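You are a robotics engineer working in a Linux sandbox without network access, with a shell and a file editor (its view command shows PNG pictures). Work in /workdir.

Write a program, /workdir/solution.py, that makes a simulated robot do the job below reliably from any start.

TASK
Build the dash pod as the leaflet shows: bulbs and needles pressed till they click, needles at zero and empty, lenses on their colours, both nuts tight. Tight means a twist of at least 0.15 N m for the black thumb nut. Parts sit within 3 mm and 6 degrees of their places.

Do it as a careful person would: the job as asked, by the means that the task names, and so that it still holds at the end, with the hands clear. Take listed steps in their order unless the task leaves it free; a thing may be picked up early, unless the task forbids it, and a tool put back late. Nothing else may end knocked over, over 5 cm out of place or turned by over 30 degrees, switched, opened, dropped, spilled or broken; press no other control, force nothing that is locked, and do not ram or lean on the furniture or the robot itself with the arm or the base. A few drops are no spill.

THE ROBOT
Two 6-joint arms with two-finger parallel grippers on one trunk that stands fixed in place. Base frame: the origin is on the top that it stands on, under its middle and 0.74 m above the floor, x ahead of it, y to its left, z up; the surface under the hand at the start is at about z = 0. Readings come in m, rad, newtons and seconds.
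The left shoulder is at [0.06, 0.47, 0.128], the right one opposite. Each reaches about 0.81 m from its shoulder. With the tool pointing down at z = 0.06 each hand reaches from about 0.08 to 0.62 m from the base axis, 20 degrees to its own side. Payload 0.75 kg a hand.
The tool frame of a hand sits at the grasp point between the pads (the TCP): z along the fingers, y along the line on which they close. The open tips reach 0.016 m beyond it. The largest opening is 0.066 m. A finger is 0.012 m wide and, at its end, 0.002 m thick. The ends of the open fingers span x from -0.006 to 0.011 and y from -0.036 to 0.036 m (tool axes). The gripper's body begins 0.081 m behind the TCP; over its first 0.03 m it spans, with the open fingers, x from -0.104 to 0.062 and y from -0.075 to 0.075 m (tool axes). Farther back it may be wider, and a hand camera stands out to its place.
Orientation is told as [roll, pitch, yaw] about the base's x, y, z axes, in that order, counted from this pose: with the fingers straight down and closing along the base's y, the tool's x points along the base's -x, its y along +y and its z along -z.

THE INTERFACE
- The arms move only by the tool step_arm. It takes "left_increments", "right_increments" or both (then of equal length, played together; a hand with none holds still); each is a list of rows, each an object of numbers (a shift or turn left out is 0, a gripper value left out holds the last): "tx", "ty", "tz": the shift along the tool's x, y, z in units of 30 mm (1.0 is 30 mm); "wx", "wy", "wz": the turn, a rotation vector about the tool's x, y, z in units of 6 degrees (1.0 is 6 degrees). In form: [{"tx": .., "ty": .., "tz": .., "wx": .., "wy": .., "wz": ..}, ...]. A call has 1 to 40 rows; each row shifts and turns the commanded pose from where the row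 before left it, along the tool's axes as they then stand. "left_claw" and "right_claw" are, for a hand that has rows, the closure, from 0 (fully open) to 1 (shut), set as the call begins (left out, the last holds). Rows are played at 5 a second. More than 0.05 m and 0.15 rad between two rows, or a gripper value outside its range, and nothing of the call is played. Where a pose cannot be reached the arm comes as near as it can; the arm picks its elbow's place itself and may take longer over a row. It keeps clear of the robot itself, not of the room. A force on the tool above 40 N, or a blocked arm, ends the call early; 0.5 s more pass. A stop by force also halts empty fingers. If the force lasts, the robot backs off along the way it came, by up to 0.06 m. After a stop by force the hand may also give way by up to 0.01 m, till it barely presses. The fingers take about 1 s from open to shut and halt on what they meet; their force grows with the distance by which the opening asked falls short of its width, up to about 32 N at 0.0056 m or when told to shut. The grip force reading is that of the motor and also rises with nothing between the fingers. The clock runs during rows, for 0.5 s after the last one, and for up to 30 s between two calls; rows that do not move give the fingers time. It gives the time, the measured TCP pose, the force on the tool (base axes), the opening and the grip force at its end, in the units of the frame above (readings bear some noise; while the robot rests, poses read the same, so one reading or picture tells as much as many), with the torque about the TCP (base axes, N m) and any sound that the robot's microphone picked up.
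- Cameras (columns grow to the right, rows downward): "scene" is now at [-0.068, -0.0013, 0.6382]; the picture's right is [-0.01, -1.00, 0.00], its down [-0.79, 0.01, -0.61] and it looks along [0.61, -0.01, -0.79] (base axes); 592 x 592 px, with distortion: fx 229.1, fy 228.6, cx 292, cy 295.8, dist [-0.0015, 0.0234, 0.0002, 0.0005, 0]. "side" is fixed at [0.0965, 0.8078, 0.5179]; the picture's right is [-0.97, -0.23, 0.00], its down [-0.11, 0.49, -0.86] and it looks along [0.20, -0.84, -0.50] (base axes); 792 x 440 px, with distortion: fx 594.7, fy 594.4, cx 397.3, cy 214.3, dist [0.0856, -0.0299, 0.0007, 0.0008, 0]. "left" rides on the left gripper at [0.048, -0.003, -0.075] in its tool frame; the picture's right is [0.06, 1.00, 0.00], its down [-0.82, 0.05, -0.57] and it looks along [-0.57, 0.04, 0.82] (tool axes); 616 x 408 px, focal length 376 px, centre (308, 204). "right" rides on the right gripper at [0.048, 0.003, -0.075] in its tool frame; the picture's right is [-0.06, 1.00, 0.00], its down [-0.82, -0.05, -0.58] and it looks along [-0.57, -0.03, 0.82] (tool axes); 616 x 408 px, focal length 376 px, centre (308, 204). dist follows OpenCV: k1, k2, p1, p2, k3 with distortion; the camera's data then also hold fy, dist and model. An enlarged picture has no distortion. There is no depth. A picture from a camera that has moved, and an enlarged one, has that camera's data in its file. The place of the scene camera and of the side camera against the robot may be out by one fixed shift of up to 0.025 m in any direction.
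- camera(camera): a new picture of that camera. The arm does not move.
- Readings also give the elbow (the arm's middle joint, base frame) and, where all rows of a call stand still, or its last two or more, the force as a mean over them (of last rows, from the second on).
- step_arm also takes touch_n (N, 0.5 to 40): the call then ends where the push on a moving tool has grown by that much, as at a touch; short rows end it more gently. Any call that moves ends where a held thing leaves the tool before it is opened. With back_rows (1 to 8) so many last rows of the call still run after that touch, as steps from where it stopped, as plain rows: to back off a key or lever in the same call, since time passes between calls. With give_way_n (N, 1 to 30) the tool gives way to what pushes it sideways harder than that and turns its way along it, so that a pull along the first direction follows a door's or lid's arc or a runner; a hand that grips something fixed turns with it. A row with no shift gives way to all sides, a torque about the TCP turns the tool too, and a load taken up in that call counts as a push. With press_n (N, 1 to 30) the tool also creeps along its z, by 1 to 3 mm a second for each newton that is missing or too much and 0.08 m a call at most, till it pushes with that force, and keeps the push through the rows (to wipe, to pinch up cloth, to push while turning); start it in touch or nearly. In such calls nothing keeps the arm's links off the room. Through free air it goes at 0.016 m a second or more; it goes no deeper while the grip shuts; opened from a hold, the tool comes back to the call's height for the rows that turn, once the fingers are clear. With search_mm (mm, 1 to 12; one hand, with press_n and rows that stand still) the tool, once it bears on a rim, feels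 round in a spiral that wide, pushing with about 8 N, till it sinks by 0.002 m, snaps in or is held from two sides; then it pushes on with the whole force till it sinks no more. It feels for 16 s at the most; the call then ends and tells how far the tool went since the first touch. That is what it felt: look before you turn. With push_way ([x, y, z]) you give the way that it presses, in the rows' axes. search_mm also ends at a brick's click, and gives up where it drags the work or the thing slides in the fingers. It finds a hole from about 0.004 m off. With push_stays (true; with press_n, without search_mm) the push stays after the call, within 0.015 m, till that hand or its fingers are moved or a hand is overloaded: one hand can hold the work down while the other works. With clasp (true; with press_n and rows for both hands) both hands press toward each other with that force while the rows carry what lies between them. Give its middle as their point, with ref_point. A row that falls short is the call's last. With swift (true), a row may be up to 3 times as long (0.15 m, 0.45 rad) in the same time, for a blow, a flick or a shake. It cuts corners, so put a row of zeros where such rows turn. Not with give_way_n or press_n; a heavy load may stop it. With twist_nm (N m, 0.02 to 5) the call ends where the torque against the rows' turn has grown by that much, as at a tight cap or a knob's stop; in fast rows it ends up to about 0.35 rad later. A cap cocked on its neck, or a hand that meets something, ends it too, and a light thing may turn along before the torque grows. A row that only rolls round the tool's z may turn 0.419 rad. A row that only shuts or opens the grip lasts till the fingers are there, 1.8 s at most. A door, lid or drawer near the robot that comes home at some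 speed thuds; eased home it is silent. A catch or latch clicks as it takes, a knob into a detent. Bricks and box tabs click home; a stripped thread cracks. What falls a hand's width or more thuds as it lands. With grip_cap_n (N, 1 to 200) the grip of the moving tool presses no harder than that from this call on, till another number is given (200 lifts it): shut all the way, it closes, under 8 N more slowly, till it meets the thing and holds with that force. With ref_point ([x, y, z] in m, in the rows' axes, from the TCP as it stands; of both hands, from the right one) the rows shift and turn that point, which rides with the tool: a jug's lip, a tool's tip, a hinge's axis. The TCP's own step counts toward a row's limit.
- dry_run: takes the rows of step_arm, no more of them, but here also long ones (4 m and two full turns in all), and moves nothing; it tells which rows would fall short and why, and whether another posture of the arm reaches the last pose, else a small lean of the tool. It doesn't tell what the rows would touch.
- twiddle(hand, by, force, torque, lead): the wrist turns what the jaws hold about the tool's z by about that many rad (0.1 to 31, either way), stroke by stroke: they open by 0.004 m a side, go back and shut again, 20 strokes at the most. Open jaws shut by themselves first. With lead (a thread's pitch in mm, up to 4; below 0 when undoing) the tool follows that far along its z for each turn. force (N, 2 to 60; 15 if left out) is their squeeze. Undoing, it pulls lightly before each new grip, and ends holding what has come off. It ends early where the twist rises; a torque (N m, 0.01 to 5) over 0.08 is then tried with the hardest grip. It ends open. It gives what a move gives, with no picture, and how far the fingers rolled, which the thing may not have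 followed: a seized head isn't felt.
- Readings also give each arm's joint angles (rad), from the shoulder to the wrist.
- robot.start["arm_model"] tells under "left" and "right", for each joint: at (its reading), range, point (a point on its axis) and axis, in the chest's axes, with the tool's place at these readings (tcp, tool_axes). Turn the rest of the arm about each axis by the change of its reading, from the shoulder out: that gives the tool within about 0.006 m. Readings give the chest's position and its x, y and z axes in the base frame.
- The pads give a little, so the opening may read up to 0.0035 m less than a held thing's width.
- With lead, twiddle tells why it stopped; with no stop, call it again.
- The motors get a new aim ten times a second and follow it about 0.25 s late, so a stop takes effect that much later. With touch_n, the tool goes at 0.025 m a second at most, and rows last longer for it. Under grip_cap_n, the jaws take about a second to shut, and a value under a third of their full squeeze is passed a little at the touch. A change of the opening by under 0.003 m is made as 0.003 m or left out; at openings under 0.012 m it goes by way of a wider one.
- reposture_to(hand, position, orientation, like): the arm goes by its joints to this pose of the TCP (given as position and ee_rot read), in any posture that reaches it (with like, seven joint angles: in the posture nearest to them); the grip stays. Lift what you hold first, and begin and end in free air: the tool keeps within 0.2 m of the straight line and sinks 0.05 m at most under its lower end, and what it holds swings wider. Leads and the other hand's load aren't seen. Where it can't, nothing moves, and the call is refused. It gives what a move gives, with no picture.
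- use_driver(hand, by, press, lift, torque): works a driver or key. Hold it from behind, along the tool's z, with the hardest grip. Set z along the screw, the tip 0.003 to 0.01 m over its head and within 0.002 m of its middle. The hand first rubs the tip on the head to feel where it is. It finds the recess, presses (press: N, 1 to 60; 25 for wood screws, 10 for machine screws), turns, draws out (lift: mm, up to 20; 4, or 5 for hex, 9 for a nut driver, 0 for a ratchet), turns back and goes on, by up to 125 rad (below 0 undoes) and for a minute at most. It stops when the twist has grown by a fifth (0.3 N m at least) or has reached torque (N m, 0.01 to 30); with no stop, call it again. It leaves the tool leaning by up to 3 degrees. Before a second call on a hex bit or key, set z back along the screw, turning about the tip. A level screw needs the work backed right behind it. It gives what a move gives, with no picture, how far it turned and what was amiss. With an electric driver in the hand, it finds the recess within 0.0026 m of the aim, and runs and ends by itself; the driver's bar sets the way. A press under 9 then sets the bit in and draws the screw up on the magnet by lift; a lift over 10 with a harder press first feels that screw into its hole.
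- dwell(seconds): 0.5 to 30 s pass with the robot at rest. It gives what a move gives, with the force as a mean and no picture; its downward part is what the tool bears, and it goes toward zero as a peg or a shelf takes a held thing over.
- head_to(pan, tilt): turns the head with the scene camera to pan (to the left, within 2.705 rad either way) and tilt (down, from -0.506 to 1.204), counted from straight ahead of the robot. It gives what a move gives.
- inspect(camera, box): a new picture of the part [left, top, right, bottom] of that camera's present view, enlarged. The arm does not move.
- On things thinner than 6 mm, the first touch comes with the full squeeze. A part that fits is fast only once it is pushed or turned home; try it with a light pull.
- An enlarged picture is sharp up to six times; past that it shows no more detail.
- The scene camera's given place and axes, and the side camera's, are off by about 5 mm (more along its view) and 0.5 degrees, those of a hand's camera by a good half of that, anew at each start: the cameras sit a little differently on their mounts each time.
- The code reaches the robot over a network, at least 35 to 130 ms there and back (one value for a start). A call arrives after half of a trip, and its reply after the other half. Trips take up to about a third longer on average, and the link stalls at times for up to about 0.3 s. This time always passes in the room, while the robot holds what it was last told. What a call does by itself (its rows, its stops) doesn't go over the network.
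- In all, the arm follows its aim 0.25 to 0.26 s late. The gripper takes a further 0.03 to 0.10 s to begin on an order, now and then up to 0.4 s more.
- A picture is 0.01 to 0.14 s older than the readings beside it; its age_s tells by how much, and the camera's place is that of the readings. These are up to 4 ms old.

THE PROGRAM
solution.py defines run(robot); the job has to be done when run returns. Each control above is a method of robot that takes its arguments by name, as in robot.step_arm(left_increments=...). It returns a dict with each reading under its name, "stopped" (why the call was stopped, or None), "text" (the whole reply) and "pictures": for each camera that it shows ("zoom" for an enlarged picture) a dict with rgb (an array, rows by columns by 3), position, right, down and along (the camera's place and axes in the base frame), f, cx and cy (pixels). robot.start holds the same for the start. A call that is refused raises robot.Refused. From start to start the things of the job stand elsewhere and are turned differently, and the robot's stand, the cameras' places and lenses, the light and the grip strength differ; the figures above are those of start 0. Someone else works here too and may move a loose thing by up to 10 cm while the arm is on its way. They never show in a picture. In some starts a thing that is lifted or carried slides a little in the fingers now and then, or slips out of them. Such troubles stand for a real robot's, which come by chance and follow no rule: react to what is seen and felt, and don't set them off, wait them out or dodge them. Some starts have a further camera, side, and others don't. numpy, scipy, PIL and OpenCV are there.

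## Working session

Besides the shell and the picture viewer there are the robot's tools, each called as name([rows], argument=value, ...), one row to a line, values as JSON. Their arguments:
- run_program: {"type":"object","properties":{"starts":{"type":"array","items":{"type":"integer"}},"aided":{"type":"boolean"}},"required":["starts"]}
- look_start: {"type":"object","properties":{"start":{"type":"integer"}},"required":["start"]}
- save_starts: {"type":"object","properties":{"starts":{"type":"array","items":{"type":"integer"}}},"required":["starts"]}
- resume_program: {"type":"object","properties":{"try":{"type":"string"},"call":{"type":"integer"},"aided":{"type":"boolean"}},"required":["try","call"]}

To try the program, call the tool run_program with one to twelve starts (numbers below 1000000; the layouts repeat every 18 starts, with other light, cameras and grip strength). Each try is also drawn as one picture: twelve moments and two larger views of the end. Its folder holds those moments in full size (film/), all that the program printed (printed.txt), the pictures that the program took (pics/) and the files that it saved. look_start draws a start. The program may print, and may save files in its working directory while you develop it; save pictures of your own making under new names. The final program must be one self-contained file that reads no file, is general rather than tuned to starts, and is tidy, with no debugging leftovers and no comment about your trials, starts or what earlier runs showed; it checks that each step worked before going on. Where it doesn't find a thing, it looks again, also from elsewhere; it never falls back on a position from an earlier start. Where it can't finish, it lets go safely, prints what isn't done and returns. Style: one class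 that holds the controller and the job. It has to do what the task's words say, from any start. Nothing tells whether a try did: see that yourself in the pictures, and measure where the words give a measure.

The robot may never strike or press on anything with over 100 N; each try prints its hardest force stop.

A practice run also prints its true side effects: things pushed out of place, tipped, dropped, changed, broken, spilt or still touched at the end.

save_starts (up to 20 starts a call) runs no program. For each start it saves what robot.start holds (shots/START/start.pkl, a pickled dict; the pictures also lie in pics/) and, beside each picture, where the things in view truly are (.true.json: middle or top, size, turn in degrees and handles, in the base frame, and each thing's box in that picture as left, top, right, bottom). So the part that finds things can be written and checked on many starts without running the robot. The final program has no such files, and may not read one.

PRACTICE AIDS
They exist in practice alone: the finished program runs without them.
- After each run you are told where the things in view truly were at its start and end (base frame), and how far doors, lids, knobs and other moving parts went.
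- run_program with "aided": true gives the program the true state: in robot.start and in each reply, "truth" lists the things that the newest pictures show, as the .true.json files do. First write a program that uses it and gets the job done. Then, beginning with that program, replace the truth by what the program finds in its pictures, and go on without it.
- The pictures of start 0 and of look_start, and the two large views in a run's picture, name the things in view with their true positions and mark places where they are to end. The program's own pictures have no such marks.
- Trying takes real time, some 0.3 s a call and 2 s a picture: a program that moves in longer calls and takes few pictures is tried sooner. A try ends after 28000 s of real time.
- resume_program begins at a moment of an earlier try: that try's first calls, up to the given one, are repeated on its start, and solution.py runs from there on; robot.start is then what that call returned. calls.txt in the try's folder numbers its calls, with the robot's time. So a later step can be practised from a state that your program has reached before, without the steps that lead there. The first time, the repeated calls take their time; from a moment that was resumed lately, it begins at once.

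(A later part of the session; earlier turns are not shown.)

run_program(starts=[88,91,90,100,102,103,104,105], aided=true)

```text
start 88: the program ran to its end; ended at 1637 s after 977 calls; force stops 0; side effects: none; picture: runs/042_start88/film.png
truly, at the start (base frame, m): green lamp lens middle [0.294, 0.193, 0.027], turned -132.0 degrees; blue lamp lens middle [0.303, 0.116, 0.027], turned 20.0 degrees; red lamp lens middle [0.349, 0.289, 0.027], turned 32.0 degrees; orange lamp lens middle [0.315, 0.152, 0.027], turned -90.0 degrees; speedometer middle [0.41, 0.133, 0.027], turned -90.0 degrees; fuel gauge middle [0.37, 0.234, 0.027], turned 163.0 degrees; dash pod cover middle [0.411, -0.298, 0.034], turned -90.0 degrees; dash bulb middle [0.236, 0.309, 0.006], turned 82.0 degrees; dash bulb middle [0.25, 0.205, 0.025], turned -90.0 degrees; dash bulb middle [0.226, 0.134, 0.018], turned -42.0 degrees; dash bulb middle [0.25, 0.125, 0.025], turned -90.0 degrees; dash bulb middle [0.25, 0.085, 0.025], turned -90.0 degrees; long needle middle [0.249, -0.21, 0.017], turned 60.0 degrees; short needle middle [0.244, -0.296, 0.017], turned -140.0 degrees; black thumb nut middle [0.241, -0.38, 0.019], turned 34.0 degrees; black thumb nut middle [0.319, -0.403, 0.019], turned 50.0 degrees
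truly, at the end (base frame, m): green lamp lens middle [0.322, -0.009, 0.041], turned -102.0 degrees; blue lamp lens middle [0.322, -0.043, 0.041], turned 53.0 degrees; red lamp lens middle [0.322, -0.077, 0.041], turned 131.0 degrees; orange lamp lens middle [0.322, -0.112, 0.041], turned 142.0 degrees; speedometer middle [0.375, -0.031, 0.041], turned -91.0 degrees; fuel gauge middle [0.381, -0.114, 0.041], turned -90.0 degrees; dash pod cover middle [0.36, -0.061, 0.06], turned -90.0 degrees; dash bulb middle [0.323, -0.043, 0.039], turned -165.0 degrees; dash bulb middle [0.322, -0.077, 0.039], turned 58.0 degrees; dash bulb middle [0.323, -0.009, 0.039], turned 136.0 degrees; dash bulb middle [0.355, -0.078, 0.039], turned 4.0 degrees; dash bulb middle [0.322, -0.111, 0.039], turned 30.0 degrees; long needle middle [0.369, -0.028, 0.055], turned -90.0 degrees; short needle middle [0.381, -0.107, 0.055], turned -90.0 degrees; black thumb nut middle [0.375, -0.157, 0.072], turned 111.0 degrees; black thumb nut middle [0.376, 0.035, 0.072], turned 83.0 degrees
Trouble: the orange lens has slid in the hand
Trouble: the green lens is not where it was
The dash pod is built.

start 91: the program ran to its end; ended at 3530 s after 1930 calls; force stops 1, the hardest at 40 N; side effects: none; picture: runs/042_start91/film.png
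truly, at the start (base frame, m): green lamp lens middle [0.326, 0.201, 0.027], turned -123.0 degrees; blue lamp lens middle [0.315, 0.1, 0.027], turned -90.0 degrees; red lamp lens middle [0.328, 0.308, 0.015], turned -135.0 degrees; orange lamp lens middle [0.315, 0.152, 0.027], turned -90.0 degrees; speedometer middle [0.44, 0.111, 0.027], turned -140.0 degrees; fuel gauge middle [0.405, 0.311, 0.021], turned -109.0 degrees; dash pod cover middle [0.411, -0.298, 0.034], turned -90.0 degrees; dash bulb middle [0.19, 0.235, 0.006], turned 162.0 degrees; dash bulb middle [0.224, 0.218, 0.018], turned -82.0 degrees; dash bulb middle [0.22, 0.155, 0.018], turned 167.0 degrees; dash bulb middle [0.194, 0.12, 0.006], turned 147.0 degrees; dash bulb middle [0.235, 0.066, 0.018], turned -105.0 degrees; long needle middle [0.217, -0.179, 0.017], turned 139.0 degrees; short needle middle [0.251, -0.283, 0.017], turned -177.0 degrees; black thumb nut middle [0.251, -0.397, 0.019], turned 119.0 degrees; black thumb nut middle [0.326, -0.4, 0.019], turned -128.0 degrees
truly, at the end (base frame, m): green lamp lens middle [0.323, -0.01, 0.041], turned -25.0 degrees; blue lamp lens middle [0.323, -0.044, 0.041], turned -164.0 degrees; red lamp lens middle [0.323, -0.078, 0.041], turned -38.0 degrees; orange lamp lens middle [0.323, -0.111, 0.041], turned 2.0 degrees; speedometer middle [0.376, -0.032, 0.041], turned -89.0 degrees; fuel gauge middle [0.382, -0.114, 0.041], turned -90.0 degrees; dash pod cover middle [0.36, -0.061, 0.06], turned -90.0 degrees; dash bulb middle [0.323, -0.111, 0.039], turned 136.0 degrees; dash bulb middle [0.323, -0.077, 0.039], turned -165.0 degrees; dash bulb middle [0.356, -0.078, 0.039], turned -90.0 degrees; dash bulb middle [0.323, -0.009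, 0.039], turned 29.0 degrees; dash bulb middle [0.323, -0.043, 0.039], turned 149.0 degrees; long needle middle [0.371, -0.029, 0.055], turned -89.0 degrees; short needle middle [0.382, -0.107, 0.055], turned -90.0 degrees; black thumb nut middle [0.374, -0.217, 0.019], turned 163.0 degrees; black thumb nut middle [0.377, 0.035, 0.072], turned -20.0 degrees
Trouble: the left arm was stopped: stopped in row 6 (left hand): the held thing left the tool; the commanded pose is now the measured one
Trouble: the speedometer has not gone into its seat
Trouble: the speedometer does not go into its seat
Trouble: the left arm was stopped: stopped in row 9 (left hand): the held thing left the tool; the commanded pose is now the measured one
Trouble: the right arm was stopped: stopped in row 7 (right hand): the force on the tool passed its limit at 40 N (the readings are from after the stop); the commanded pose is now the measured one
Trouble: the nut does not take the thread
Trouble: the nut does not take the thread
Trouble: the nut does not take the thread
Trouble: the nut is not where it was
Trouble: the nut does not take the thread
Trouble: the nut does not take the thread
Trouble: the nut is not where it was
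Trouble: the nut does not take the thread
Trouble: the nut does not take the thread
Trouble: the nut does not take the thread
Trouble: the nut is not where it was
Not done: nut

start 90: the program ran to its end; ended at 1833 s after 1000 calls; force stops 0; side effects: none; picture: runs/042_start90/film.png
truly, at the start (base frame, m): green lamp lens middle [0.337, 0.254, 0.027], turned -94.0 degrees; blue lamp lens middle [0.315, 0.15, 0.027], turned -90.0 degrees; red lamp lens middle [0.383, 0.328, 0.027], turned 93.0 degrees; orange lamp lens middle [0.315, 0.202, 0.027], turned -90.0 degrees; speedometer middle [0.41, 0.183, 0.027], turned -90.0 degrees; fuel gauge middle [0.457, 0.352, 0.023], turned -56.0 degrees; dash pod cover middle [0.411, -0.248, 0.034], turned -90.0 degrees; dash bulb middle [0.275, 0.292, 0.018], turned 176.0 degrees; dash bulb middle [0.196, 0.265, 0.012], turned 180.0 degrees; dash bulb middle [0.25, 0.215, 0.025], turned -90.0 degrees; dash bulb middle [0.223, 0.147, 0.018], turned 2.0 degrees; dash bulb middle [0.216, 0.093, 0.018], turned 51.0 degrees; long needle middle [0.236, -0.131, 0.017], turned 52.0 degrees; short needle middle [0.255, -0.231, 0.017], turned -90.0 degrees; black thumb nut middle [0.25, -0.285, 0.019], turned -90.0 degrees; black thumb nut middle [0.301, -0.282, 0.019], turned 83.0 degrees
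truly, at the end (base frame, m): green lamp lens middle [0.324, 0.041, 0.041], turned 90.0 degrees; blue lamp lens middle [0.324, 0.007, 0.041], turned -6.0 degrees; red lamp lens middle [0.323, -0.027, 0.041], turned 164.0 degrees; orange lamp lens middle [0.323, -0.062, 0.041], turned 65.0 degrees; speedometer middle [0.377, 0.019, 0.041], turned -90.0 degrees; fuel gauge middle [0.382, -0.065, 0.041], turned -91.0 degrees; dash pod cover middle [0.361, -0.011, 0.06], turned -91.0 degrees; dash bulb middle [0.356, -0.028, 0.039], turned 153.0 degrees; dash bulb middle [0.323, 0.007, 0.039], turned -134.0 degrees; dash bulb middle [0.323, -0.061, 0.039], turned -116.0 degrees; dash bulb middle [0.324, 0.041, 0.039], turned -167.0 degrees; dash bulb middle [0.323, -0.027, 0.039], turned -167.0 degrees; long needle middle [0.371, 0.021, 0.055], turned -90.0 degrees; short needle middle [0.382, -0.057, 0.055], turned -91.0 degrees; black thumb nut middle [0.375, -0.107, 0.072], turned 146.0 degrees; black thumb nut middle [0.377, 0.085, 0.072], turned 164.0 degrees
The dash pod is built.

start 100: the program ran to its end; ended at 1802 s after 1033 calls; force stops 0; side effects: none; picture: runs/042_start100/film.png
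truly, at the start (base frame, m): green lamp lens middle [0.326, 0.24, 0.027], turned -112.0 degrees; blue lamp lens middle [0.315, 0.15, 0.027], turned -90.0 degrees; red lamp lens middle [0.38, 0.332, 0.027], turned 27.0 degrees; orange lamp lens middle [0.315, 0.202, 0.027], turned -90.0 degrees; speedometer middle [0.43, 0.166, 0.027], turned 51.0 degrees; fuel gauge middle [0.508, 0.283, 0.021], turned -131.0 degrees; dash pod cover middle [0.411, -0.248, 0.034], turned -90.0 degrees; dash bulb middle [0.196, 0.322, 0.006], turned 24.0 degrees; dash bulb middle [0.272, 0.269, 0.018], turned 1.0 degrees; dash bulb middle [0.273, 0.211, 0.018], turned -23.0 degrees; dash bulb middle [0.218, 0.176, 0.018], turned 77.0 degrees; dash bulb middle [0.225, 0.125, 0.018], turned 6.0 degrees; long needle middle [0.186, -0.208, 0.005], turned 97.0 degrees; short needle middle [0.266, -0.195, 0.017], turned 41.0 degrees; black thumb nut middle [0.242, -0.357, 0.019], turned -1.0 degrees; black thumb nut middle [0.295, -0.33, 0.019], turned -48.0 degrees
truly, at the end (base frame, m): green lamp lens middle [0.323, 0.041, 0.041], turned 91.0 degrees; blue lamp lens middle [0.323, 0.007, 0.041], turned -22.0 degrees; red lamp lens middle [0.323, -0.027, 0.041], turned 87.0 degrees; orange lamp lens middle [0.323, -0.061, 0.041], turned 32.0 degrees; speedometer middle [0.375, 0.019, 0.041], turned -90.0 degrees; fuel gauge middle [0.382, -0.063, 0.041], turned -91.0 degrees; dash pod cover middle [0.36, -0.01, 0.06], turned -90.0 degrees; dash bulb middle [0.323, -0.027, 0.039], turned -165.0 degrees; dash bulb middle [0.323, 0.007, 0.039], turned -165.0 degrees; dash bulb middle [0.323, 0.041, 0.039], turned 32.0 degrees; dash bulb middle [0.322, -0.061, 0.039], turned -165.0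 degrees; dash bulb middle [0.356, -0.027, 0.039], turned -89.0 degrees; long needle middle [0.37, 0.022, 0.055], turned -91.0 degrees; short needle middle [0.382, -0.055, 0.055], turned -90.0 degrees; black thumb nut middle [0.375, -0.106, 0.072], turned -114.0 degrees; black thumb nut middle [0.376, 0.086, 0.072], turned -10.0 degrees
Trouble: something is in the way of the right hand
The dash pod is built.

start 102: the program ran to its end; ended at 2740 s after 1568 calls; force stops 0; side effects: none; picture: runs/042_start102/film.png
truly, at the start (base frame, m): green lamp lens middle [0.287, 0.283, 0.027], turned 34.0 degrees; blue lamp lens middle [0.265, 0.15, 0.027], turned -90.0 degrees; red lamp lens middle [0.326, 0.338, 0.027], turned 118.0 degrees; orange lamp lens middle [0.253, 0.224, 0.027], turned -163.0 degrees; speedometer middle [0.345, 0.2, 0.027], turned -108.0 degrees; fuel gauge middle [0.433, 0.355, 0.022], turned 72.0 degrees; dash pod cover middle [0.347, -0.27, 0.034], turned 90.0 degrees; dash bulb middle [0.212, 0.348, 0.006], turned -177.0 degrees; dash bulb middle [0.2, 0.255, 0.025], turned -90.0 degrees; dash bulb middle [0.172, 0.192, 0.018], turned 33.0 degrees; dash bulb middle [0.2, 0.175, 0.025], turned -90.0 degrees; dash bulb middle [0.228, 0.145, 0.018], turned 75.0 degrees; long needle middle [0.14, -0.074, 0.005], turned 21.0 degrees; short needle middle [0.207, -0.147, 0.017], turned 99.0 degrees; black thumb nut middle [0.2, -0.285, 0.019], turned -90.0 degrees; black thumb nut middle [0.255, -0.305, 0.019], turned -90.0 degrees
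truly, at the end (base frame, m): green lamp lens middle [0.273, 0.041, 0.041], turned -106.0 degrees; blue lamp lens middle [0.273, 0.007, 0.041], turned 136.0 degrees; red lamp lens middle [0.273, -0.027, 0.041], turned -151.0 degrees; orange lamp lens middle [0.273, -0.062, 0.041], turned -12.0 degrees; speedometer middle [0.354, 0.152, 0.027], turned -47.0 degrees; fuel gauge middle [0.332, -0.063, 0.041], turned -90.0 degrees; dash pod cover middle [0.347, -0.27, 0.034], turned 90.0 degrees; dash bulb middle [0.306, -0.027, 0.039], turned 10.0 degrees; dash bulb middle [0.273, 0.007, 0.039], turned 45.0 degrees; dash bulb middle [0.273, -0.061, 0.039], turned -138.0 degrees; dash bulb middle [0.273, -0.027, 0.039], turned -169.0 degrees; long needle middle [0.14, -0.074, 0.005], turned 21.0 degrees; short needle middle [0.207, -0.147, 0.017], turned 99.0 degrees; black thumb nut middle [0.2, -0.285, 0.019], turned -90.0 degrees; black thumb nut middle [0.255, -0.305, 0.019], turned -90.0 degrees
Trouble: the red lens is not where it was
Trouble: the left arm was stopped: stopped in row 3 (left hand): the held thing left the tool; the commanded pose is now the measured one
Trouble: the speedometer has not gone into its seat
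Trouble: the speedometer does not go into its seat
Trouble: the speedometer has not gone into its seat
Trouble: the speedometer has not gone into its seat
Trouble: the speedometer has not gone into its seat
Trouble: the speedometer does not go into its seat
Trouble: the speedometer has not gone into its seat
Trouble: the speedometer has not gone into its seat
Trouble: the speedometer does not go into its seat
Trouble: the speedometer has not gone into its seat
Trouble: the speedometer has not gone into its seat
Trouble: the speedometer has not gone into its seat
Not done: speedometer, short needle, long needle, cover, nut, nut

start 103: the program ran to its end; ended at 1959 s after 1126 calls; force stops 0; side effects: none; picture: runs/042_start103/film.png
truly, at the start (base frame, m): green lamp lens middle [0.302, 0.217, 0.027], turned -67.0 degrees; blue lamp lens middle [0.315, 0.1, 0.027], turned -90.0 degrees; red lamp lens middle [0.315, 0.256, 0.027], turned -90.0 degrees; orange lamp lens middle [0.315, 0.152, 0.027], turned -90.0 degrees; speedometer middle [0.432, 0.114, 0.027], turned -81.0 degrees; fuel gauge middle [0.384, 0.263, 0.027], turned 145.0 degrees; dash pod cover middle [0.493, -0.369, 0.031], turned 9.0 degrees; dash bulb middle [0.278, 0.261, 0.018], turned 9.0 degrees; dash bulb middle [0.25, 0.205, 0.025], turned -90.0 degrees; dash bulb middle [0.25, 0.165, 0.025], turned -90.0 degrees; dash bulb middle [0.2, 0.107, 0.009], turned 153.0 degrees; dash bulb middle [0.193, 0.086, 0.006], turned 150.0 degrees; long needle middle [0.193, -0.189, 0.005], turned -7.0 degrees; short needle middle [0.285, -0.252, 0.017], turned 112.0 degrees; black thumb nut middle [0.192, -0.326, 0.012], turned 96.0 degrees; black thumb nut middle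 [0.323, -0.446, 0.007], turned 3.0 degrees
truly, at the end (base frame, m): green lamp lens middle [0.323, -0.009, 0.041], turned 174.0 degrees; blue lamp lens middle [0.323, -0.043, 0.041], turned -155.0 degrees; red lamp lens middle [0.323, -0.077, 0.041], turned 22.0 degrees; orange lamp lens middle [0.323, -0.111, 0.041], turned 0.0 degrees; speedometer middle [0.376, -0.031, 0.041], turned -90.0 degrees; fuel gauge middle [0.382, -0.114, 0.041], turned -90.0 degrees; dash pod cover middle [0.361, -0.061, 0.06], turned -90.0 degrees; dash bulb middle [0.323, -0.077, 0.039], turned 151.0 degrees; dash bulb middle [0.356, -0.077, 0.039], turned 13.0 degrees; dash bulb middle [0.323, -0.111, 0.039], turned -180.0 degrees; dash bulb middle [0.323, -0.009, 0.039], turned -179.0 degrees; dash bulb middle [0.323, -0.043, 0.039], turned 76.0 degrees; long needle middle [0.37, -0.028, 0.055], turned -91.0 degrees; short needle middle [0.382, -0.107, 0.055], turned -90.0 degrees; black thumb nut middle [0.376, 0.036, 0.072], turned -178.0 degrees; black thumb nut middle [0.376, -0.156, 0.072], turned 32.0 degrees
Trouble: the bulb sits askew in the hand
Trouble: the orange lens has not gone into its seat
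The dash pod is built.

start 104: the program ran to its end; ended at 1483 s after 891 calls; force stops 0; side effects: none; picture: runs/042_start104/film.png
truly, at the start (base frame, m): green lamp lens middle [0.354, 0.287, 0.027], turned 98.0 degrees; blue lamp lens middle [0.315, 0.15, 0.027], turned -90.0 degrees; red lamp lens middle [0.394, 0.306, 0.027], turned -157.0 degrees; orange lamp lens middle [0.304, 0.211, 0.027], turned 138.0 degrees; speedometer middle [0.395, 0.186, 0.027], turned 20.0 degrees; fuel gauge middle [0.45, 0.295, 0.027], turned 80.0 degrees; dash pod cover middle [0.411, -0.248, 0.034], turned -90.0 degrees; dash bulb middle [0.217, 0.36, 0.006], turned 65.0 degrees; dash bulb middle [0.25, 0.255, 0.025], turned -90.0 degrees; dash bulb middle [0.25, 0.215, 0.025], turned -90.0 degrees; dash bulb middle [0.25, 0.175, 0.025], turned -90.0 degrees; dash bulb middle [0.217, 0.091, 0.018], turned -2.0 degrees; long needle middle [0.249, -0.174, 0.017], turned -90.0 degrees; short needle middle [0.278, -0.217, 0.017], turned 131.0 degrees; black thumb nut middle [0.214, -0.283, 0.019], turned -83.0 degrees; black thumb nut middle [0.326, -0.35, 0.019], turned -153.0 degrees
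truly, at the end (base frame, m): green lamp lens middle [0.323, 0.04, 0.041], turned 156.0 degrees; blue lamp lens middle [0.322, 0.007, 0.041], turned 13.0 degrees; red lamp lens middle [0.322, -0.028, 0.041], turned -73.0 degrees; orange lamp lens middle [0.322, -0.061, 0.041], turned 82.0 degrees; speedometer middle [0.375, 0.019, 0.041], turned -90.0 degrees; fuel gauge middle [0.381, -0.064, 0.041], turned -91.0 degrees; dash pod cover middle [0.36, -0.01, 0.06], turned -90.0 degrees; dash bulb middle [0.323, 0.041, 0.039], turned 178.0 degrees; dash bulb middle [0.322, -0.027, 0.039], turned 99.0 degrees; dash bulb middle [0.322, -0.061, 0.039], turned 74.0 degrees; dash bulb middle [0.355, -0.028, 0.039], turned 1.0 degrees; dash bulb middle [0.323, 0.007, 0.039], turned -179.0 degrees; long needle middle [0.37, 0.022, 0.055], turned -91.0 degrees; short needle middle [0.381, -0.057, 0.055], turned -90.0 degrees; black thumb nut middle [0.375, -0.107, 0.072], turned 167.0 degrees; black thumb nut middle [0.376, 0.085, 0.072], turned 150.0 degrees
The dash pod is built.

start 105: the program ran to its end; ended at 1601 s after 958 calls; force stops 0; side effects: none; picture: runs/042_start105/film.png
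truly, at the start (base frame, m): green lamp lens middle [0.357, 0.332, 0.027], turned -41.0 degrees; blue lamp lens middle [0.265, 0.2, 0.027], turned -90.0 degrees; red lamp lens middle [0.317, 0.356, 0.027], turned 179.0 degrees; orange lamp lens middle [0.265, 0.252, 0.027], turned -90.0 degrees; speedometer middle [0.36, 0.233, 0.027], turned -90.0 degrees; fuel gauge middle [0.428, 0.404, 0.022], turned -79.0 degrees; dash pod cover middle [0.361, -0.198, 0.034], turned -90.0 degrees; dash bulb middle [0.211, 0.368, 0.018], turned 57.0 degrees; dash bulb middle [0.2, 0.305, 0.025], turned -90.0 degrees; dash bulb middle [0.2, 0.265, 0.025], turned -90.0 degrees; dash bulb middle [0.175, 0.228, 0.018], turned 74.0 degrees; dash bulb middle [0.192, 0.139, 0.018], turned -77.0 degrees; long needle middle [0.206, -0.109, 0.017], turned 22.0 degrees; short needle middle [0.205, -0.181, 0.017], turned -90.0 degrees; black thumb nut middle [0.167, -0.256, 0.019], turned -29.0 degrees; black thumb nut middle [0.255, -0.218, 0.019], turned 32.0 degrees
truly, at the end (base frame, m): green lamp lens middle [0.273, 0.09, 0.041], turned 109.0 degrees; blue lamp lens middle [0.273, 0.056, 0.041], turned 75.0 degrees; red lamp lens middle [0.273, 0.022, 0.041], turned -169.0 degrees; orange lamp lens middle [0.273, -0.012, 0.041], turned 104.0 degrees; speedometer middle [0.326, 0.068, 0.041], turned -89.0 degrees; fuel gauge middle [0.332, -0.014, 0.041], turned -90.0 degrees; dash pod cover middle [0.311, 0.039, 0.06], turned -90.0 degrees; dash bulb middle [0.273, 0.09, 0.039], turned -164.0 degrees; dash bulb middle [0.305, 0.022, 0.039], turned -58.0 degrees; dash bulb middle [0.272, -0.012, 0.039], turned -126.0 degrees; dash bulb middle [0.273, 0.056, 0.039], turned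 13.0 degrees; dash bulb middle [0.272, 0.022, 0.039], turned -165.0 degrees; long needle middle [0.32, 0.071, 0.055], turned -90.0 degrees; short needle middle [0.332, -0.006, 0.055], turned -90.0 degrees; black thumb nut middle [0.325, -0.057, 0.072], turned -116.0 degrees; black thumb nut middle [0.326, 0.135, 0.072], turned 101.0 degrees
The dash pod is built.
```

```bash
cd /workdir && grep -n "TROUBLE\|===== speed" runs/042_start102/log.txt | cut -c1-120 | head -8; cat lg.sh
```

```text
272:740 TROUBLE the red lens is not where it was
382:990 TROUBLE the left arm was stopped: stopped in row 3 (left hand): the held thing left the tool; the commanded pose
393:1002 ===== speedometer
442:1124 TROUBLE the speedometer has not gone into its seat
443:1129 ===== speedometer
490:1230 TROUBLE the speedometer does not go into its seat
501:1256 ===== speedometer
532:1342 TROUBLE the speedometer has not gone into its seat
# usage: lg.sh run start t0 t1 [extra filter]
awk -v a=$3 -v b=$4 '$1>=a && $1<=b' runs/$1_start$2/log.txt | grep -v "stops so far\|joints allow" | grep -v "${5:-look\|settle\|twist\|found\|stroke}" | sed 's/  */ /g; s/\[ /[/g; s/ \]/]/g' | cut -c1-170
```

```bash
cd /workdir && sh lg.sh 042 102 960 1345 | cut -c1-160; ls runs/042_start102/film
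```

```text
960 closed [-1.41 0.15 -1.43 -0.02 0.08 -0.34] w 38.4 F [-0.26 -0.12 2.6]
962 grip #104 fuel gauge s0.75 l0.67 c0.78 [54, 246] moved [0. 0.4 -0.1 0.3 -0.2 0.] at [129.5 358.3 39.] err [0.5 0.4 0.6] tilt 21/21 yaw 72/72.0
970 grip #105 fuel gauge s0.70 l0.70 c0.80 [9, 246] moved [0.1 -0.2 -0.1 -0.3 0.1 -0.1] at [30.4 -51.2 59.2] err [0.3 -0.2 -0.1] tilt 0/1 yaw -91/-91.0
973 grip #106 fuel gauge s0.70 l0.70 c0.80 [6, 246] moved [0.1 -0. -0. -0.1 0.2 -0.1] at [30.5 -48. 42.1] err [0.5 -0.1 -0.2] tilt 0/0 yaw -90/-90.0
981 peck [0.17 -0.2 -3.85 -0.01 0.07 -0.1] [1.42 -1.5 1.5] [0. 0. 0.] [1.1 -0.2 3.8]
983 pushed 3 [0.02 -0.05 0.64 -0.24 -0.32 -0.06] w 38.4 F [-4.1 8.7 4.3]
984 grip #107 fuel gauge s0.62 l0.62 c0.73 [0, 230] moved [0.1 -0.1 -0.1 0.7 0.4 0.1] at [31.7 -50.1 26.5] err [-0.3 -0.3 0.2] tilt 1/0 yaw -90/-90.0
990 REPLY {'stopped': 'stopped in row 3 (left hand): the held thing left the tool; the commanded pose is now the measured one', 'stopped in row 3 (left hand)': 
990 TROUBLE the left arm was stopped: stopped in row 3 (left hand): the held thing left the tool; the commanded pose is now the measured one
1002 slide [0.02 0.01 0. 0. 0. 0.08]
1002 seat #108 fuel gauge s0.83 l0.83 c0.87 [312] moved [0.1 0.1 0.1 -0. 0.6 0.3] at [31.9 -49.9 26.1] err [0.1 -0. -0.2] tilt 1/0 yaw -90/-90.0
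1002 ===== fuel gauge
1002 DONE fuel gauge [0.09 0.06 0.09 -0. 0.58 0.32] real 1172 cpu 101
1002 ===== speedometer
1002 grasp speedometer left lean 0 cost 2.6 
1018 refit #115 speedometer s0.74 l0.71 c0.86 [339, 331] moved [-0.6 -0.4 0.9 -0.3 -0.6 0.] at [44. 206.8 12.6] err [0. -0.2 0.3] tilt 1/0 yaw 72/-108.0
1023 refit #116 speedometer s0.62 l0.76 c0.81 [148, 331] moved [-0.2 -0.2 -0.1 0.5 -0.6 -0.] at [44. 206.7 12.5] err [-0.1 -0.4 0.2] tilt 0/0 yaw 72/-108.0
1050 closed [-0.29 -0.89 2.78 -1.24 -0.87 -0.15] w 58.6 F [1.07 -0.61 7.05]
1052 grip #117 speedometer s0.67 l0.73 c0.81 [77, 301] moved [0.2 0. -0.2 0.5 0.3 -0.6] at [45.2 202.7 47.] err [-0. 0.1 -0.3] tilt 2/1 yaw 71/-109.0
1057 grip #118 speedometer s0.70 l0.79 c0.78 [90, 300] moved [0.3 0.1 0.4 0.9 -0.3 0.3] at [30.7 25.1 70.2] err [0.4 0.4 -0.1] tilt 1/0 yaw 90/-90.0
1061 grip #119 speedometer s0.66 l0.79 c0.76 [63, 297] moved [0.1 0. 0.1 0.6 0.1 0.] at [28.5 24.3 52.8] err [0.3 0.5 0.5] tilt 1/1 yaw 90/-90.0
1074 peck [-0.66 0.01 -8.55 1.09 0.79 -0.14] [-2.25 2.73 -4.5] [0. 0. 0.] [0.3 -1. 0.7]
1076 grip #120 speedometer s0.71 l0.79 c0.77 [55, 297] moved [0. -0. 0. 0.6 0.3 -0.1] at [26. 25.6 41.4] err [-0.1 -0.2 0.1] tilt 1/1 yaw 90/-90.0
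1080 peck [1.19 -0.97 -7.86 0.78 0.48 -0.38] [-2.64 2.74 -5.3] [0. 0. 0.] [-0.3 -0.1 7.7]
1081 grip #121 speedometer s0.71 l0.81 c0.79 [57, 297] moved [0. 0. 0.1 0.6 0.3 -0.] at [26.6 24.1 47.8] err [0.4 0.4 0.5] tilt 1/1 yaw 90/-91.0
1085 peck [-0.84 1.12 -8.33 1.28 0.8 -0.2] [-1.93 2.15 -5.3] [0. 0. 0.] [-1.5 2.8 4.1]
1088 grip #122 speedometer s0.71 l0.80 c0.77 [52, 297] moved [0. -0. 0. 0.6 0.3 -0.] at [26.2 25.1 48.6] err [0.1 0.5 0.3] tilt 1/1 yaw 90/-90.0
1092 peck [0.19 0.5 -5.67 1.19 0.66 -0.13] [-2.43 2.83 -6.1] [0. 0. 0.] [0.4 -0.6 2.2]
1095 grip #123 speedometer s0.70 l0.79 c0.76 [53, 297] moved [0. -0. 0. 0.6 0.3 0.] at [26.6 24.7 47.5] err [0.4 0.1 0.2] tilt 2/1 yaw 90/-91.0
1099 peck [-0.11 0.35 -5.64 0.95 0.71 -0.05] [-2.32 3.13 -6.9] [-1.11 -0.85 0.] [-0.4 -0.7 1.4]
1102 grip #124 speedometer s0.74 l0.82 c0.79 [51, 297] moved [-0. -0. -0. 0.5 0.4 -0.1] at [25.6 25.7 49.2] err [0.4 0.1 0.9] tilt 1/1 yaw 90/-90.0
1106 peck [-0.21 0.39 -7.38 1.42 0.65 -0.22] [-3.05 2.83 -7.7] [1.11 0.85 0.] [0.7 -3.2 10.2]
1108 grip #125 speedometer s0.66 l0.72 c0.77 [61, 298] moved [0.1 0.1 0.1 1.7 -2.1 0.] at [26.4 28.1 42.2] err [-0.3 -0. -0.1] tilt 3/2 yaw 90/-90.0
1112 peck [-0.59 0.91 -7.07 1.21 0.82 -0.36] [-2.51 3.57 -7.7] [0.73 -0.96 0.] [1.8 -4.3 10.8]
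1115 grip #126 speedometer s0.66 l0.64 c0.74 [62, 299] moved [0.2 0.2 0.1 1.3 -1.6 0.1] at [27.7 26.3 46.9] err [0. 0.5 0.6] tilt 3/3 yaw 90/-90.0
1119 peck [0.06 -0.89 -4.07 1.17 0.7 -0.12] [-2.43 3.55 -7.7] [-0.73 0.96 0.] [0.2 -1.2 1.2]
1122 pushed 3 [1.89 -2.66 7.47 -0.84 -0.55 0.] w 58.6 F [-0.4 -0.2 4.4]
1124 grip #127 speedometer s0.69 l0.72 c0.76 [92, 300] moved [-0.2 -0.1 0.2 0.8 -0.7 -0.1] at [28.5 22.8 37.6] err [0.1 0. 0.3] tilt 2/1 yaw 90/-90.0
1124 TROUBLE the speedometer has not gone into its seat
1129 ===== speedometer
1131 grip #128 speedometer s0.72 l0.79 c0.76 [165, 300] moved [-0.1 -0.1 -0.1 0.3 0.3 -0.1] at [27.8 23.5 69.5] err [-0.3 -0.2 0.2] tilt 1/1 yaw 90/-90.0
1134 grip #129 speedometer s0.66 l0.79 c0.75 [137, 300] moved [0. -0. -0. 0.4 0.2 -0.1] at [29. 23.8 54.8] err [-0.2 0.1 0.5] tilt 1/1 yaw 90/-90.0
1149 peck [-0.04 0.31 -8.44 1.04 0.7 -0.29] [-2.34 2.15 -4.5] [0. 0. 0.] [1.7 -1.6 1.8]
1150 grip #130 speedometer s0.71 l0.77 c0.76 [140, 300] moved [0.1 0. 0.1 0.4 0.1 0.] at [26.2 26.3 42.5] err [0. 0.5 0.3] tilt 1/0 yaw 90/-90.0
1154 peck [0.27 0.62 -8.06 0.93 0.69 -0.33] [-2.37 2.33 -5.3] [0. 0. 0.] [3.1 -4.6 9.1]
1157 grip #131 speedometer s0.73 l0.79 c0.75 [114, 300] moved [-0. -0. -0. 0.4 0.2 -0.1] at [26.4 26.3 49.2] err [0.2 0.7 -0.1] tilt 1/1 yaw 90/-90.0
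1161 peck [-1.88 0.11 -8.15 1.09 0.77 -0.12] [-2.21 2.7 -5.3] [0. 0. 0.] [2.2 -2.3 7.7]
1164 grip #132 speedometer s0.77 l0.78 c0.74 [117, 300] moved [0. -0. 0. 0.4 0.2 0.] at [26.5 25.2 49.1] err [0.3 -0.4 0.7] tilt 2/1 yaw 90/-90.0
1168 peck [0.14 0.65 -6.96 1.17 0.72 -0.1] [-3.21 2.77 -5.3] [0. 0. 0.] [0.3 -0.7 1.7]
1170 grip #133 speedometer s0.73 l0.78 c0.76 [94, 300] moved [0. -0. 0. 0.4 0.2 -0.] at [26.8 24.6 48.4] err [-0.5 0. 0.1] tilt 2/1 yaw 90/-90.0
1175 peck [0.65 0.4 -8.23 0.98 0.68 -0.35] [-3.12 3.16 -6.1] [-1.13 -0.83 0.] [3.4 -3.2 7.8]
1177 grip #134 speedometer s0.72 l0.80 c0.75 [117, 300] moved [0. -0. 0. 0.4 0.1 -0.] at [24.6 25.1 48.8] err [0.4 0.4 0.4] tilt 1/1 yaw 90/-90.0
1182 peck [0.34 0.25 -8.21 1.27 0.65 0.14] [-3.41 2.9 -6.1] [1.13 0.83 0.] [1. -1.2 8.6]
1184 grip #135 speedometer s0.72 l0.79 c0.76 [142, 300] moved [0.1 -0. 0.1 0.4 0.1 -0.] at [25.8 27.3 42.4] err [-0.4 0.5 0.2] tilt 1/0 yaw 90/-90.0
1188 peck [-1.05 -0.03 -6.28 1.11 0.76 -0.24] [-2.53 3.55 -6.1] [0.71 -0.97 0.] [-0.3 -1.1 2.4]
1191 grip #136 speedometer s0.71 l0.80 c0.75 [117, 300] moved [-0. -0. -0. 0.3 0.3 -0.] at [26.3 27.2 49.6] err [0.1 0.6 0.2] tilt 1/1 yaw 90/-90.0
1195 peck [0.1 -0.79 -5.81 0.96 0.6 -0.21] [-2.74 2.96 -6.9] [-0.71 0.97 0.] [0.2 0.2 1.8]
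1198 grip #137 speedometer s0.72 l0.79 c0.75 [115, 300] moved [0. -0. 0. 0.4 0.2 -0.1] at [26.1 27.7 47.4] err [-0.1 0.1 0.] tilt 1/1 yaw 90/-90.0
1202 peck [1.32 1.36 -8.33 1.3 0.93 -0.29] [-3.11 3.07 -7.7] [-2.25 -1.66 0.] [3.8 -4.7 12.5]
1204 grip #138 speedometer s0.72 l0.78 c0.74 [139, 300] moved [0. -0. 0. 0.4 0.1 0.] at [25.1 26.5 43.1] err [0. -0.2 0.9] tilt 1/1 yaw 90/-90.0
1209 peck [-1.48 -1.67 -8.17 1.03 0.67 -0.17] [-3.66 2.88 -7.7] [2.25 1.66 0.] [-0.6 0.7 7.9]
1211 grip #139 speedometer s0.75 l0.79 c0.75 [148, 300] moved [0. -0. 0. 0.4 0.1 -0.] at [25.2 27.7 42.3] err [0.1 -0.1 0.] tilt 0/0 yaw 90/-90.0
1215 peck [1.1 -0.6 -8.21 0.93 0.62 -0.41] [-3.2 2.88 -7.7] [0. 0. 0.] [0. 0. 13.2]
1217 grip #140 speedometer s0.73 l0.77 c0.75 [125, 300] moved [0. -0. -0. 0.4 0.1 -0.] at [26.5 24.7 44.2] err [0.3 0. 0.9] tilt 1/1 yaw 90/-90.0
1221 peck [4.55 2.86 -8.27 1.12 0.54 -0.11] [-2.54 2.52 -7.7] [-3.38 -2.5 0.] [-0.4 0.3 9.]
1223 grip #141 speedometer s0.70 l0.77 c0.74 [137, 300] moved [0. -0. 0. 0.4 0. 0.] at [26.5 26.9 41.5] err [0.4 0.1 0.3] tilt 1/1 yaw 90/-90.0
1227 peck [-4.34 -0.82 -7.96 1.41 0.7 -0.24] [-1.84 2.74 -7.7] [3.38 2.5 0.] [1.4 -3.5 11.5]
1230 grip #142 speedometer s0.67 l0.74 c0.74 [141, 299] moved [0.1 -0. 0. 1.2 -1.3 0.] at [28.1 25.3 50.2] err [-0.5 0.4 0.9] tilt 2/2 yaw 91/-89.0
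1230 TROUBLE the speedometer does not go into its seat
1235 station [81.86 156.04 12.16] [0.01 -0. 1.] False
1256 slide [-0.08 0.19 0. 0. 0. -0.36]
1256 seat #143 speedometer s0.08 l0.08 c0.41 [321] moved [2.5 -4.6 -0.7 -1.3 -0.7 -119.3] at [25.6 25.7 25.3] err [-50.5 -132.5 13.1] tilt 1/0 yaw -29/-35.0 BAD
1256 ===== speedometer
1256 grasp speedometer left lean 0 cost 3.2 
1270 refit #150 speedometer s0.82 l0.80 c0.86 [349, 327] moved [-0.1 0. 0.1 -0. -0.3 0.] at [81.1 155. 12.7] err [-0.3 -0.1 0.4] tilt 1/0 yaw 145/-35.0
1275 refit #151 speedometer s0.80 l0.82 c0.84 [293, 325] moved [0. -0.2 -0. -0.3 0.1 -0.2] at [81. 154.7 12.6] err [-0.3 -0.3 0.4] tilt 1/0 yaw 144/-35.0
1305 closed [-0.51 0.74 5.02 -1.34 -0.8 0.38] w 58.6 F [1.61 -2.14 6.64]
1308 grip #152 speedometer s0.74 l0.77 c0.81 [237, 298] moved [-0. 0. -0. 0.4 0.3 0.2] at [82.4 152.4 50.2] err [-0.4 -0.3 -0.1] tilt 2/1 yaw 145/-35.0
1313 grip #153 speedometer s0.84 l0.78 c0.75 [164, 298] moved [-0. 0.1 -0. 0.4 0.1 0.1] at [29.1 23.5 70.8] err [-0.1 -0.1 0.5] tilt 2/2 yaw 90/-89.0
1316 grip #154 speedometer s0.80 l0.80 c0.76 [159, 298] moved [-0. 0.1 -0. 0.4 0.1 0.] at [28.7 23.2 53.7] err [-0.4 0.5 0.4] tilt 1/1 yaw 90/-90.0
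1330 peck [-0.71 0.77 -8.58 0.91 0.55 -0.02] [-2.82 2.12 -4.5] [0. 0. 0.] [-0.1 0.8 1.5]
1333 grip #155 speedometer s0.84 l0.80 c0.75 [155, 297] moved [-0. 0.1 0.1 0.3 0.2 0.1] at [26.8 24.2 49.3] err [-0.5 0.7 0.9] tilt 2/2 yaw 90/-89.0
1338 peck [0.34 -0.46 -4.76 1.05 0.7 -0.05] [-3.25 2.58 -5.3] [0. 0. 0.] [1.4 -2.1 1.3]
1340 pushed 3 [3.25 -3.18 7.77 -1.08 -0.6 0.21] w 58.6 F [0. -0.1 4.5]
1342 grip #156 speedometer s0.84 l0.80 c0.77 [153, 297] moved [-0. 0.1 0. 0.5 -0.2 0.1] at [30.9 21.2 37.4] err [-0.3 0.6 0.] tilt 2/2 yaw 90/-89.0
1342 TROUBLE the speedometer has not gone into its seat
00_0s.png
01_58s.png
02_149s.png
03_241s.png
04_379s.png
05_734s.png
06_908s.png
07_1245s.png
08_1541s.png
09_1903s.png
10_2599s.png
11_2740s.png
```

```bash
cd /workdir && grep -n "TROUBLE" runs/042_start91/log.txt | cut -c1-100 | head -9; for n in $(grep -n "REPLY.*stopped" runs/042_start91/log.txt | cut -d: -f1); do sed -n "$((n-9)),$((n-1))p" runs/042_start91/log.txt | grep -v look | sed 's/  */ /g' | cut -c1-170; echo ---; done; grep -B8 "TROUBLE" runs/042_start100/log.txt runs/042_start103/log.txt -h | grep -v look | sed 's/  */ /g' | cut -c1-170
```

```text
358:936 TROUBLE the left arm was stopped: stopped in row 6 (left hand): the held thing left the tool
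425:1108 TROUBLE the speedometer has not gone into its seat
499:1304 TROUBLE the speedometer does not go into its seat
703:1932 TROUBLE the left arm was stopped: stopped in row 9 (left hand): the held thing left the too
789:2114 TROUBLE the right arm was stopped: stopped in row 7 (right hand): the force on the tool pas
820:2225 TROUBLE the nut does not take the thread
868:2398 TROUBLE the nut does not take the thread
916:2570 TROUBLE the nut does not take the thread
926:2607 TROUBLE the nut is not where it was
912 refit #98 speedometer s0.78 l0.75 c0.87 [339, 261] moved [-0.9 0.2 0.9 -0. -0.1 -0.4] at [ 87.8 169.3 12.6] err [0.3 0.3 0.3] tilt 1/0 yaw 39/-140.0
918 refit #99 speedometer s0.68 l0.70 c0.81 [247, 300] moved [ 0. -0.2 0. 0.3 -0.2 0.2] at [ 87.9 169.2 12.6] err [0.4 0.1 0.4] tilt 0/0 yaw 40/-140.0
921 settle [ 0.73 0.18 -0.1 ] [ 0.68 -0.76 0. ] [ 1.9 -0.6 2.2]
924 settle [0.56 1.61 0.12] [ 0.68 -0.76 0. ] [ 1.2 -2.1 2.7]
927 settle [ 0.3 -0.99 0.63] [0.68 0.21 0. ] [ 2.4 -0.7 3.5]
930 settle [0.58 0.84 0.53] [ 0.68 -0.39 0.38] [0.9 0.6 2.4]
932 closed [-0.35 -0.88 -0.54 -0.19 0.14 0. ] w 59.1 F [ 1.86 -0.82 4.16]
---
1894 settle [-0.98 0.51 -3.34] [-1.08 1.5 -1.5 ] [ 4.1 -6.7 1.8]
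1896 settle [ 0.09 1.1 -2.45] [-1.66 1.81 -3. ] [ 3.8 -6.3 3.1]
1900 settle [-1.73 -1.17 -6.04] [-1.66 2.47 -4.47] [ 1.6 -1.9 3.6]
1907 stroke 4.021830796713459 0.02 [25.02 96.91 96.71]
1916 settle [-2.71 2.32 -8.49] [0. 0. 0.] [ 2.5 -3.4 4.6]
1920 settle [-0.41 0.88 -7.91] [-1.5 1.39 -1.5 ] [ 1.1 -3. 2.6]
1924 settle [-1.25 -0.43 -5.41] [-1.5 1.92 -3. ] [ 2.5 -4.4 3.1]
1926 settle [-0.78 0.27 -6.05] [-2.25 1.92 -4.5 ] [ 1.2 -1.9 4. ]
---
2090 closed [ 0.87 -0.86 -0.82 -0.45 -0.15 0.08] w 22.7 F [0.58 0.26 3.53]
2092 grip #198 nut s0.49 l0.49 c0.97 [71, 87] moved [-0. 0. -0.1 0. 0.1 -0. ] at [ -97.5 -339.1 43.4] err [-0.6 0. -0.6] tilt 2/1 yaw -30/119.0
2101 grip #199 nut s0.55 l0.53 c0.89 [36, 88] moved [-0.2 -0.1 -0.2 0.1 -0.2 -0. ] at [ 27.6 -96. 96.3] err [-0.5 0. 0.3] tilt 0/1 yaw -153/-4.0
2104 grip #200 nut s0.50 l0.54 c0.94 [35, 88] moved [-0.1 -0. -0.1 0.1 -0.1 0. ] at [ 27.1 -96.5 82.2] err [0. 0.5 0.2] tilt 0/1 yaw -153/-4.0
2107 settle [-0.01 0.75 0.31] [0. 0. 0.] [1.5 1.5 5.4]
2110 settle [-0.88 0.29 -0.04] [0. 0.45 0. ] [-6.5 -5.2 3.2]
---
228 refit #26 bulb s0.72 l0.79 c0.74 [72, 120] moved [-0. 0. 0. -0.3 -0. 0.1] at [-125.8 147.3 17.5] err [ 0.5 0.1 -0.5] tilt 90/90 yaw -82/6.0
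232 settle [ 0.86 -0.17 -1.28] [-0.66 -0.35 0. ] [1.3 0.6 3.2]
236 settle [-0.92 0.33 -0.89] [-0.14 -0.35 0. ] [0.7 0.8 3.4]
240 settle [ 1.73 0.29 -1.89] [-0.69 -0.35 0. ] [0.5 2.2 2.9]
244 settle [-0.34 0.44 -0.58] [ 0.35 -0.35 0. ] [-0.4 1.1 3.8]
246 settle [ 0.32 0.98 -0.61] [ 0.35 -0.35 0. ] [0.7 1.6 3.1]
250 settle [-1.02 -1.22 -5.92] [ 0.35 0.23 -0.37] [-0.6 -4.9 11.1]
250 TROUBLE something is in the way of the right hand
--
355 grip #40 bulb s0.44 l0.44 c-0.25 [0, 102] moved [-0. 0. -0.1 -0. 0.4 -0. ] at [-26.6 -16.4 41.1] err [-0.5 -0.4 0.3] tilt 0/0 yaw -180/166.0
359 settle [-0.13 -0.42 0.35] [0. 0. 0.] [-0.7 -0.6 3. ]
361 peck [ 0.72 0.26 -2.27 -0.28 0.17 0.03] [0. 0. 0.] [0. 0. 0.] [-1. 1.3 1.7]
364 pushed 3 [-0.48 -0.01 1.35 -0.2 -0.22 -0.1 ] w 10.4 F [-0.6 -3.1 7.3]
365 pushed 7 [-0.25 -0.02 1.36 0.44 -0.22 -0.1 ] w 10.4 F [-2.3 10.1 10.5]
367 pushed 11 [-0.16 -0.22 1.28 0.08 -0.21 0.05] w 10.4 F [-1.4 -4.2 18.2]
368 grip #41 bulb s0.30 l0.30 c-0.48 [0, 60] moved [-0. 0. -0.3 -0. 0. 0. ] at [-27.3 -17.3 28.2] err [-0.3 -0.3 0.4] tilt 0/1 yaw -180/166.0
368 TROUBLE the bulb sits askew in the hand
--
755 grip #76 orange lens s0.69 l0.69 c0.44 [0, 73] moved [ 0.1 -0.1 0.1 -0.5 -0.6 0. ] at [-26.1 -51.9 58.1] err [-0.2 0.2 0.3] tilt 1/1 yaw 166/-1.0
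758 settle [-2.58 0.5 -5.42] [0. 0. 0.] [ 5.1 -14.9 1.3]
760 settle [-0.16 -0.03 -1.63] [-1.5 0.3 -1.5] [ 3.3 -8.4 -0.3]
765 peck [-0.13 -0.51 -0.08 -0.19 0.33 -0.43] [-1.5 0.3 -1.5] [0. 0. 0.] [ 0.4 -2.6 4.2]
769 pushed 3 [ 2.19 -1.42 7.99 -0.59 -0.51 0.02] w 19.2 F [-2.9 5.7 11.1]
770 grip #77 orange lens s0.77 l0.77 c0.35 [0, 73] moved [ 0. -0. 0.1 0.4 0.4 0. ] at [-24.9 -52.4 34.2] err [0.1 0.6 0.4] tilt 0/0 yaw 165/-1.0
770 TROUBLE the orange lens has not gone into its seat
```

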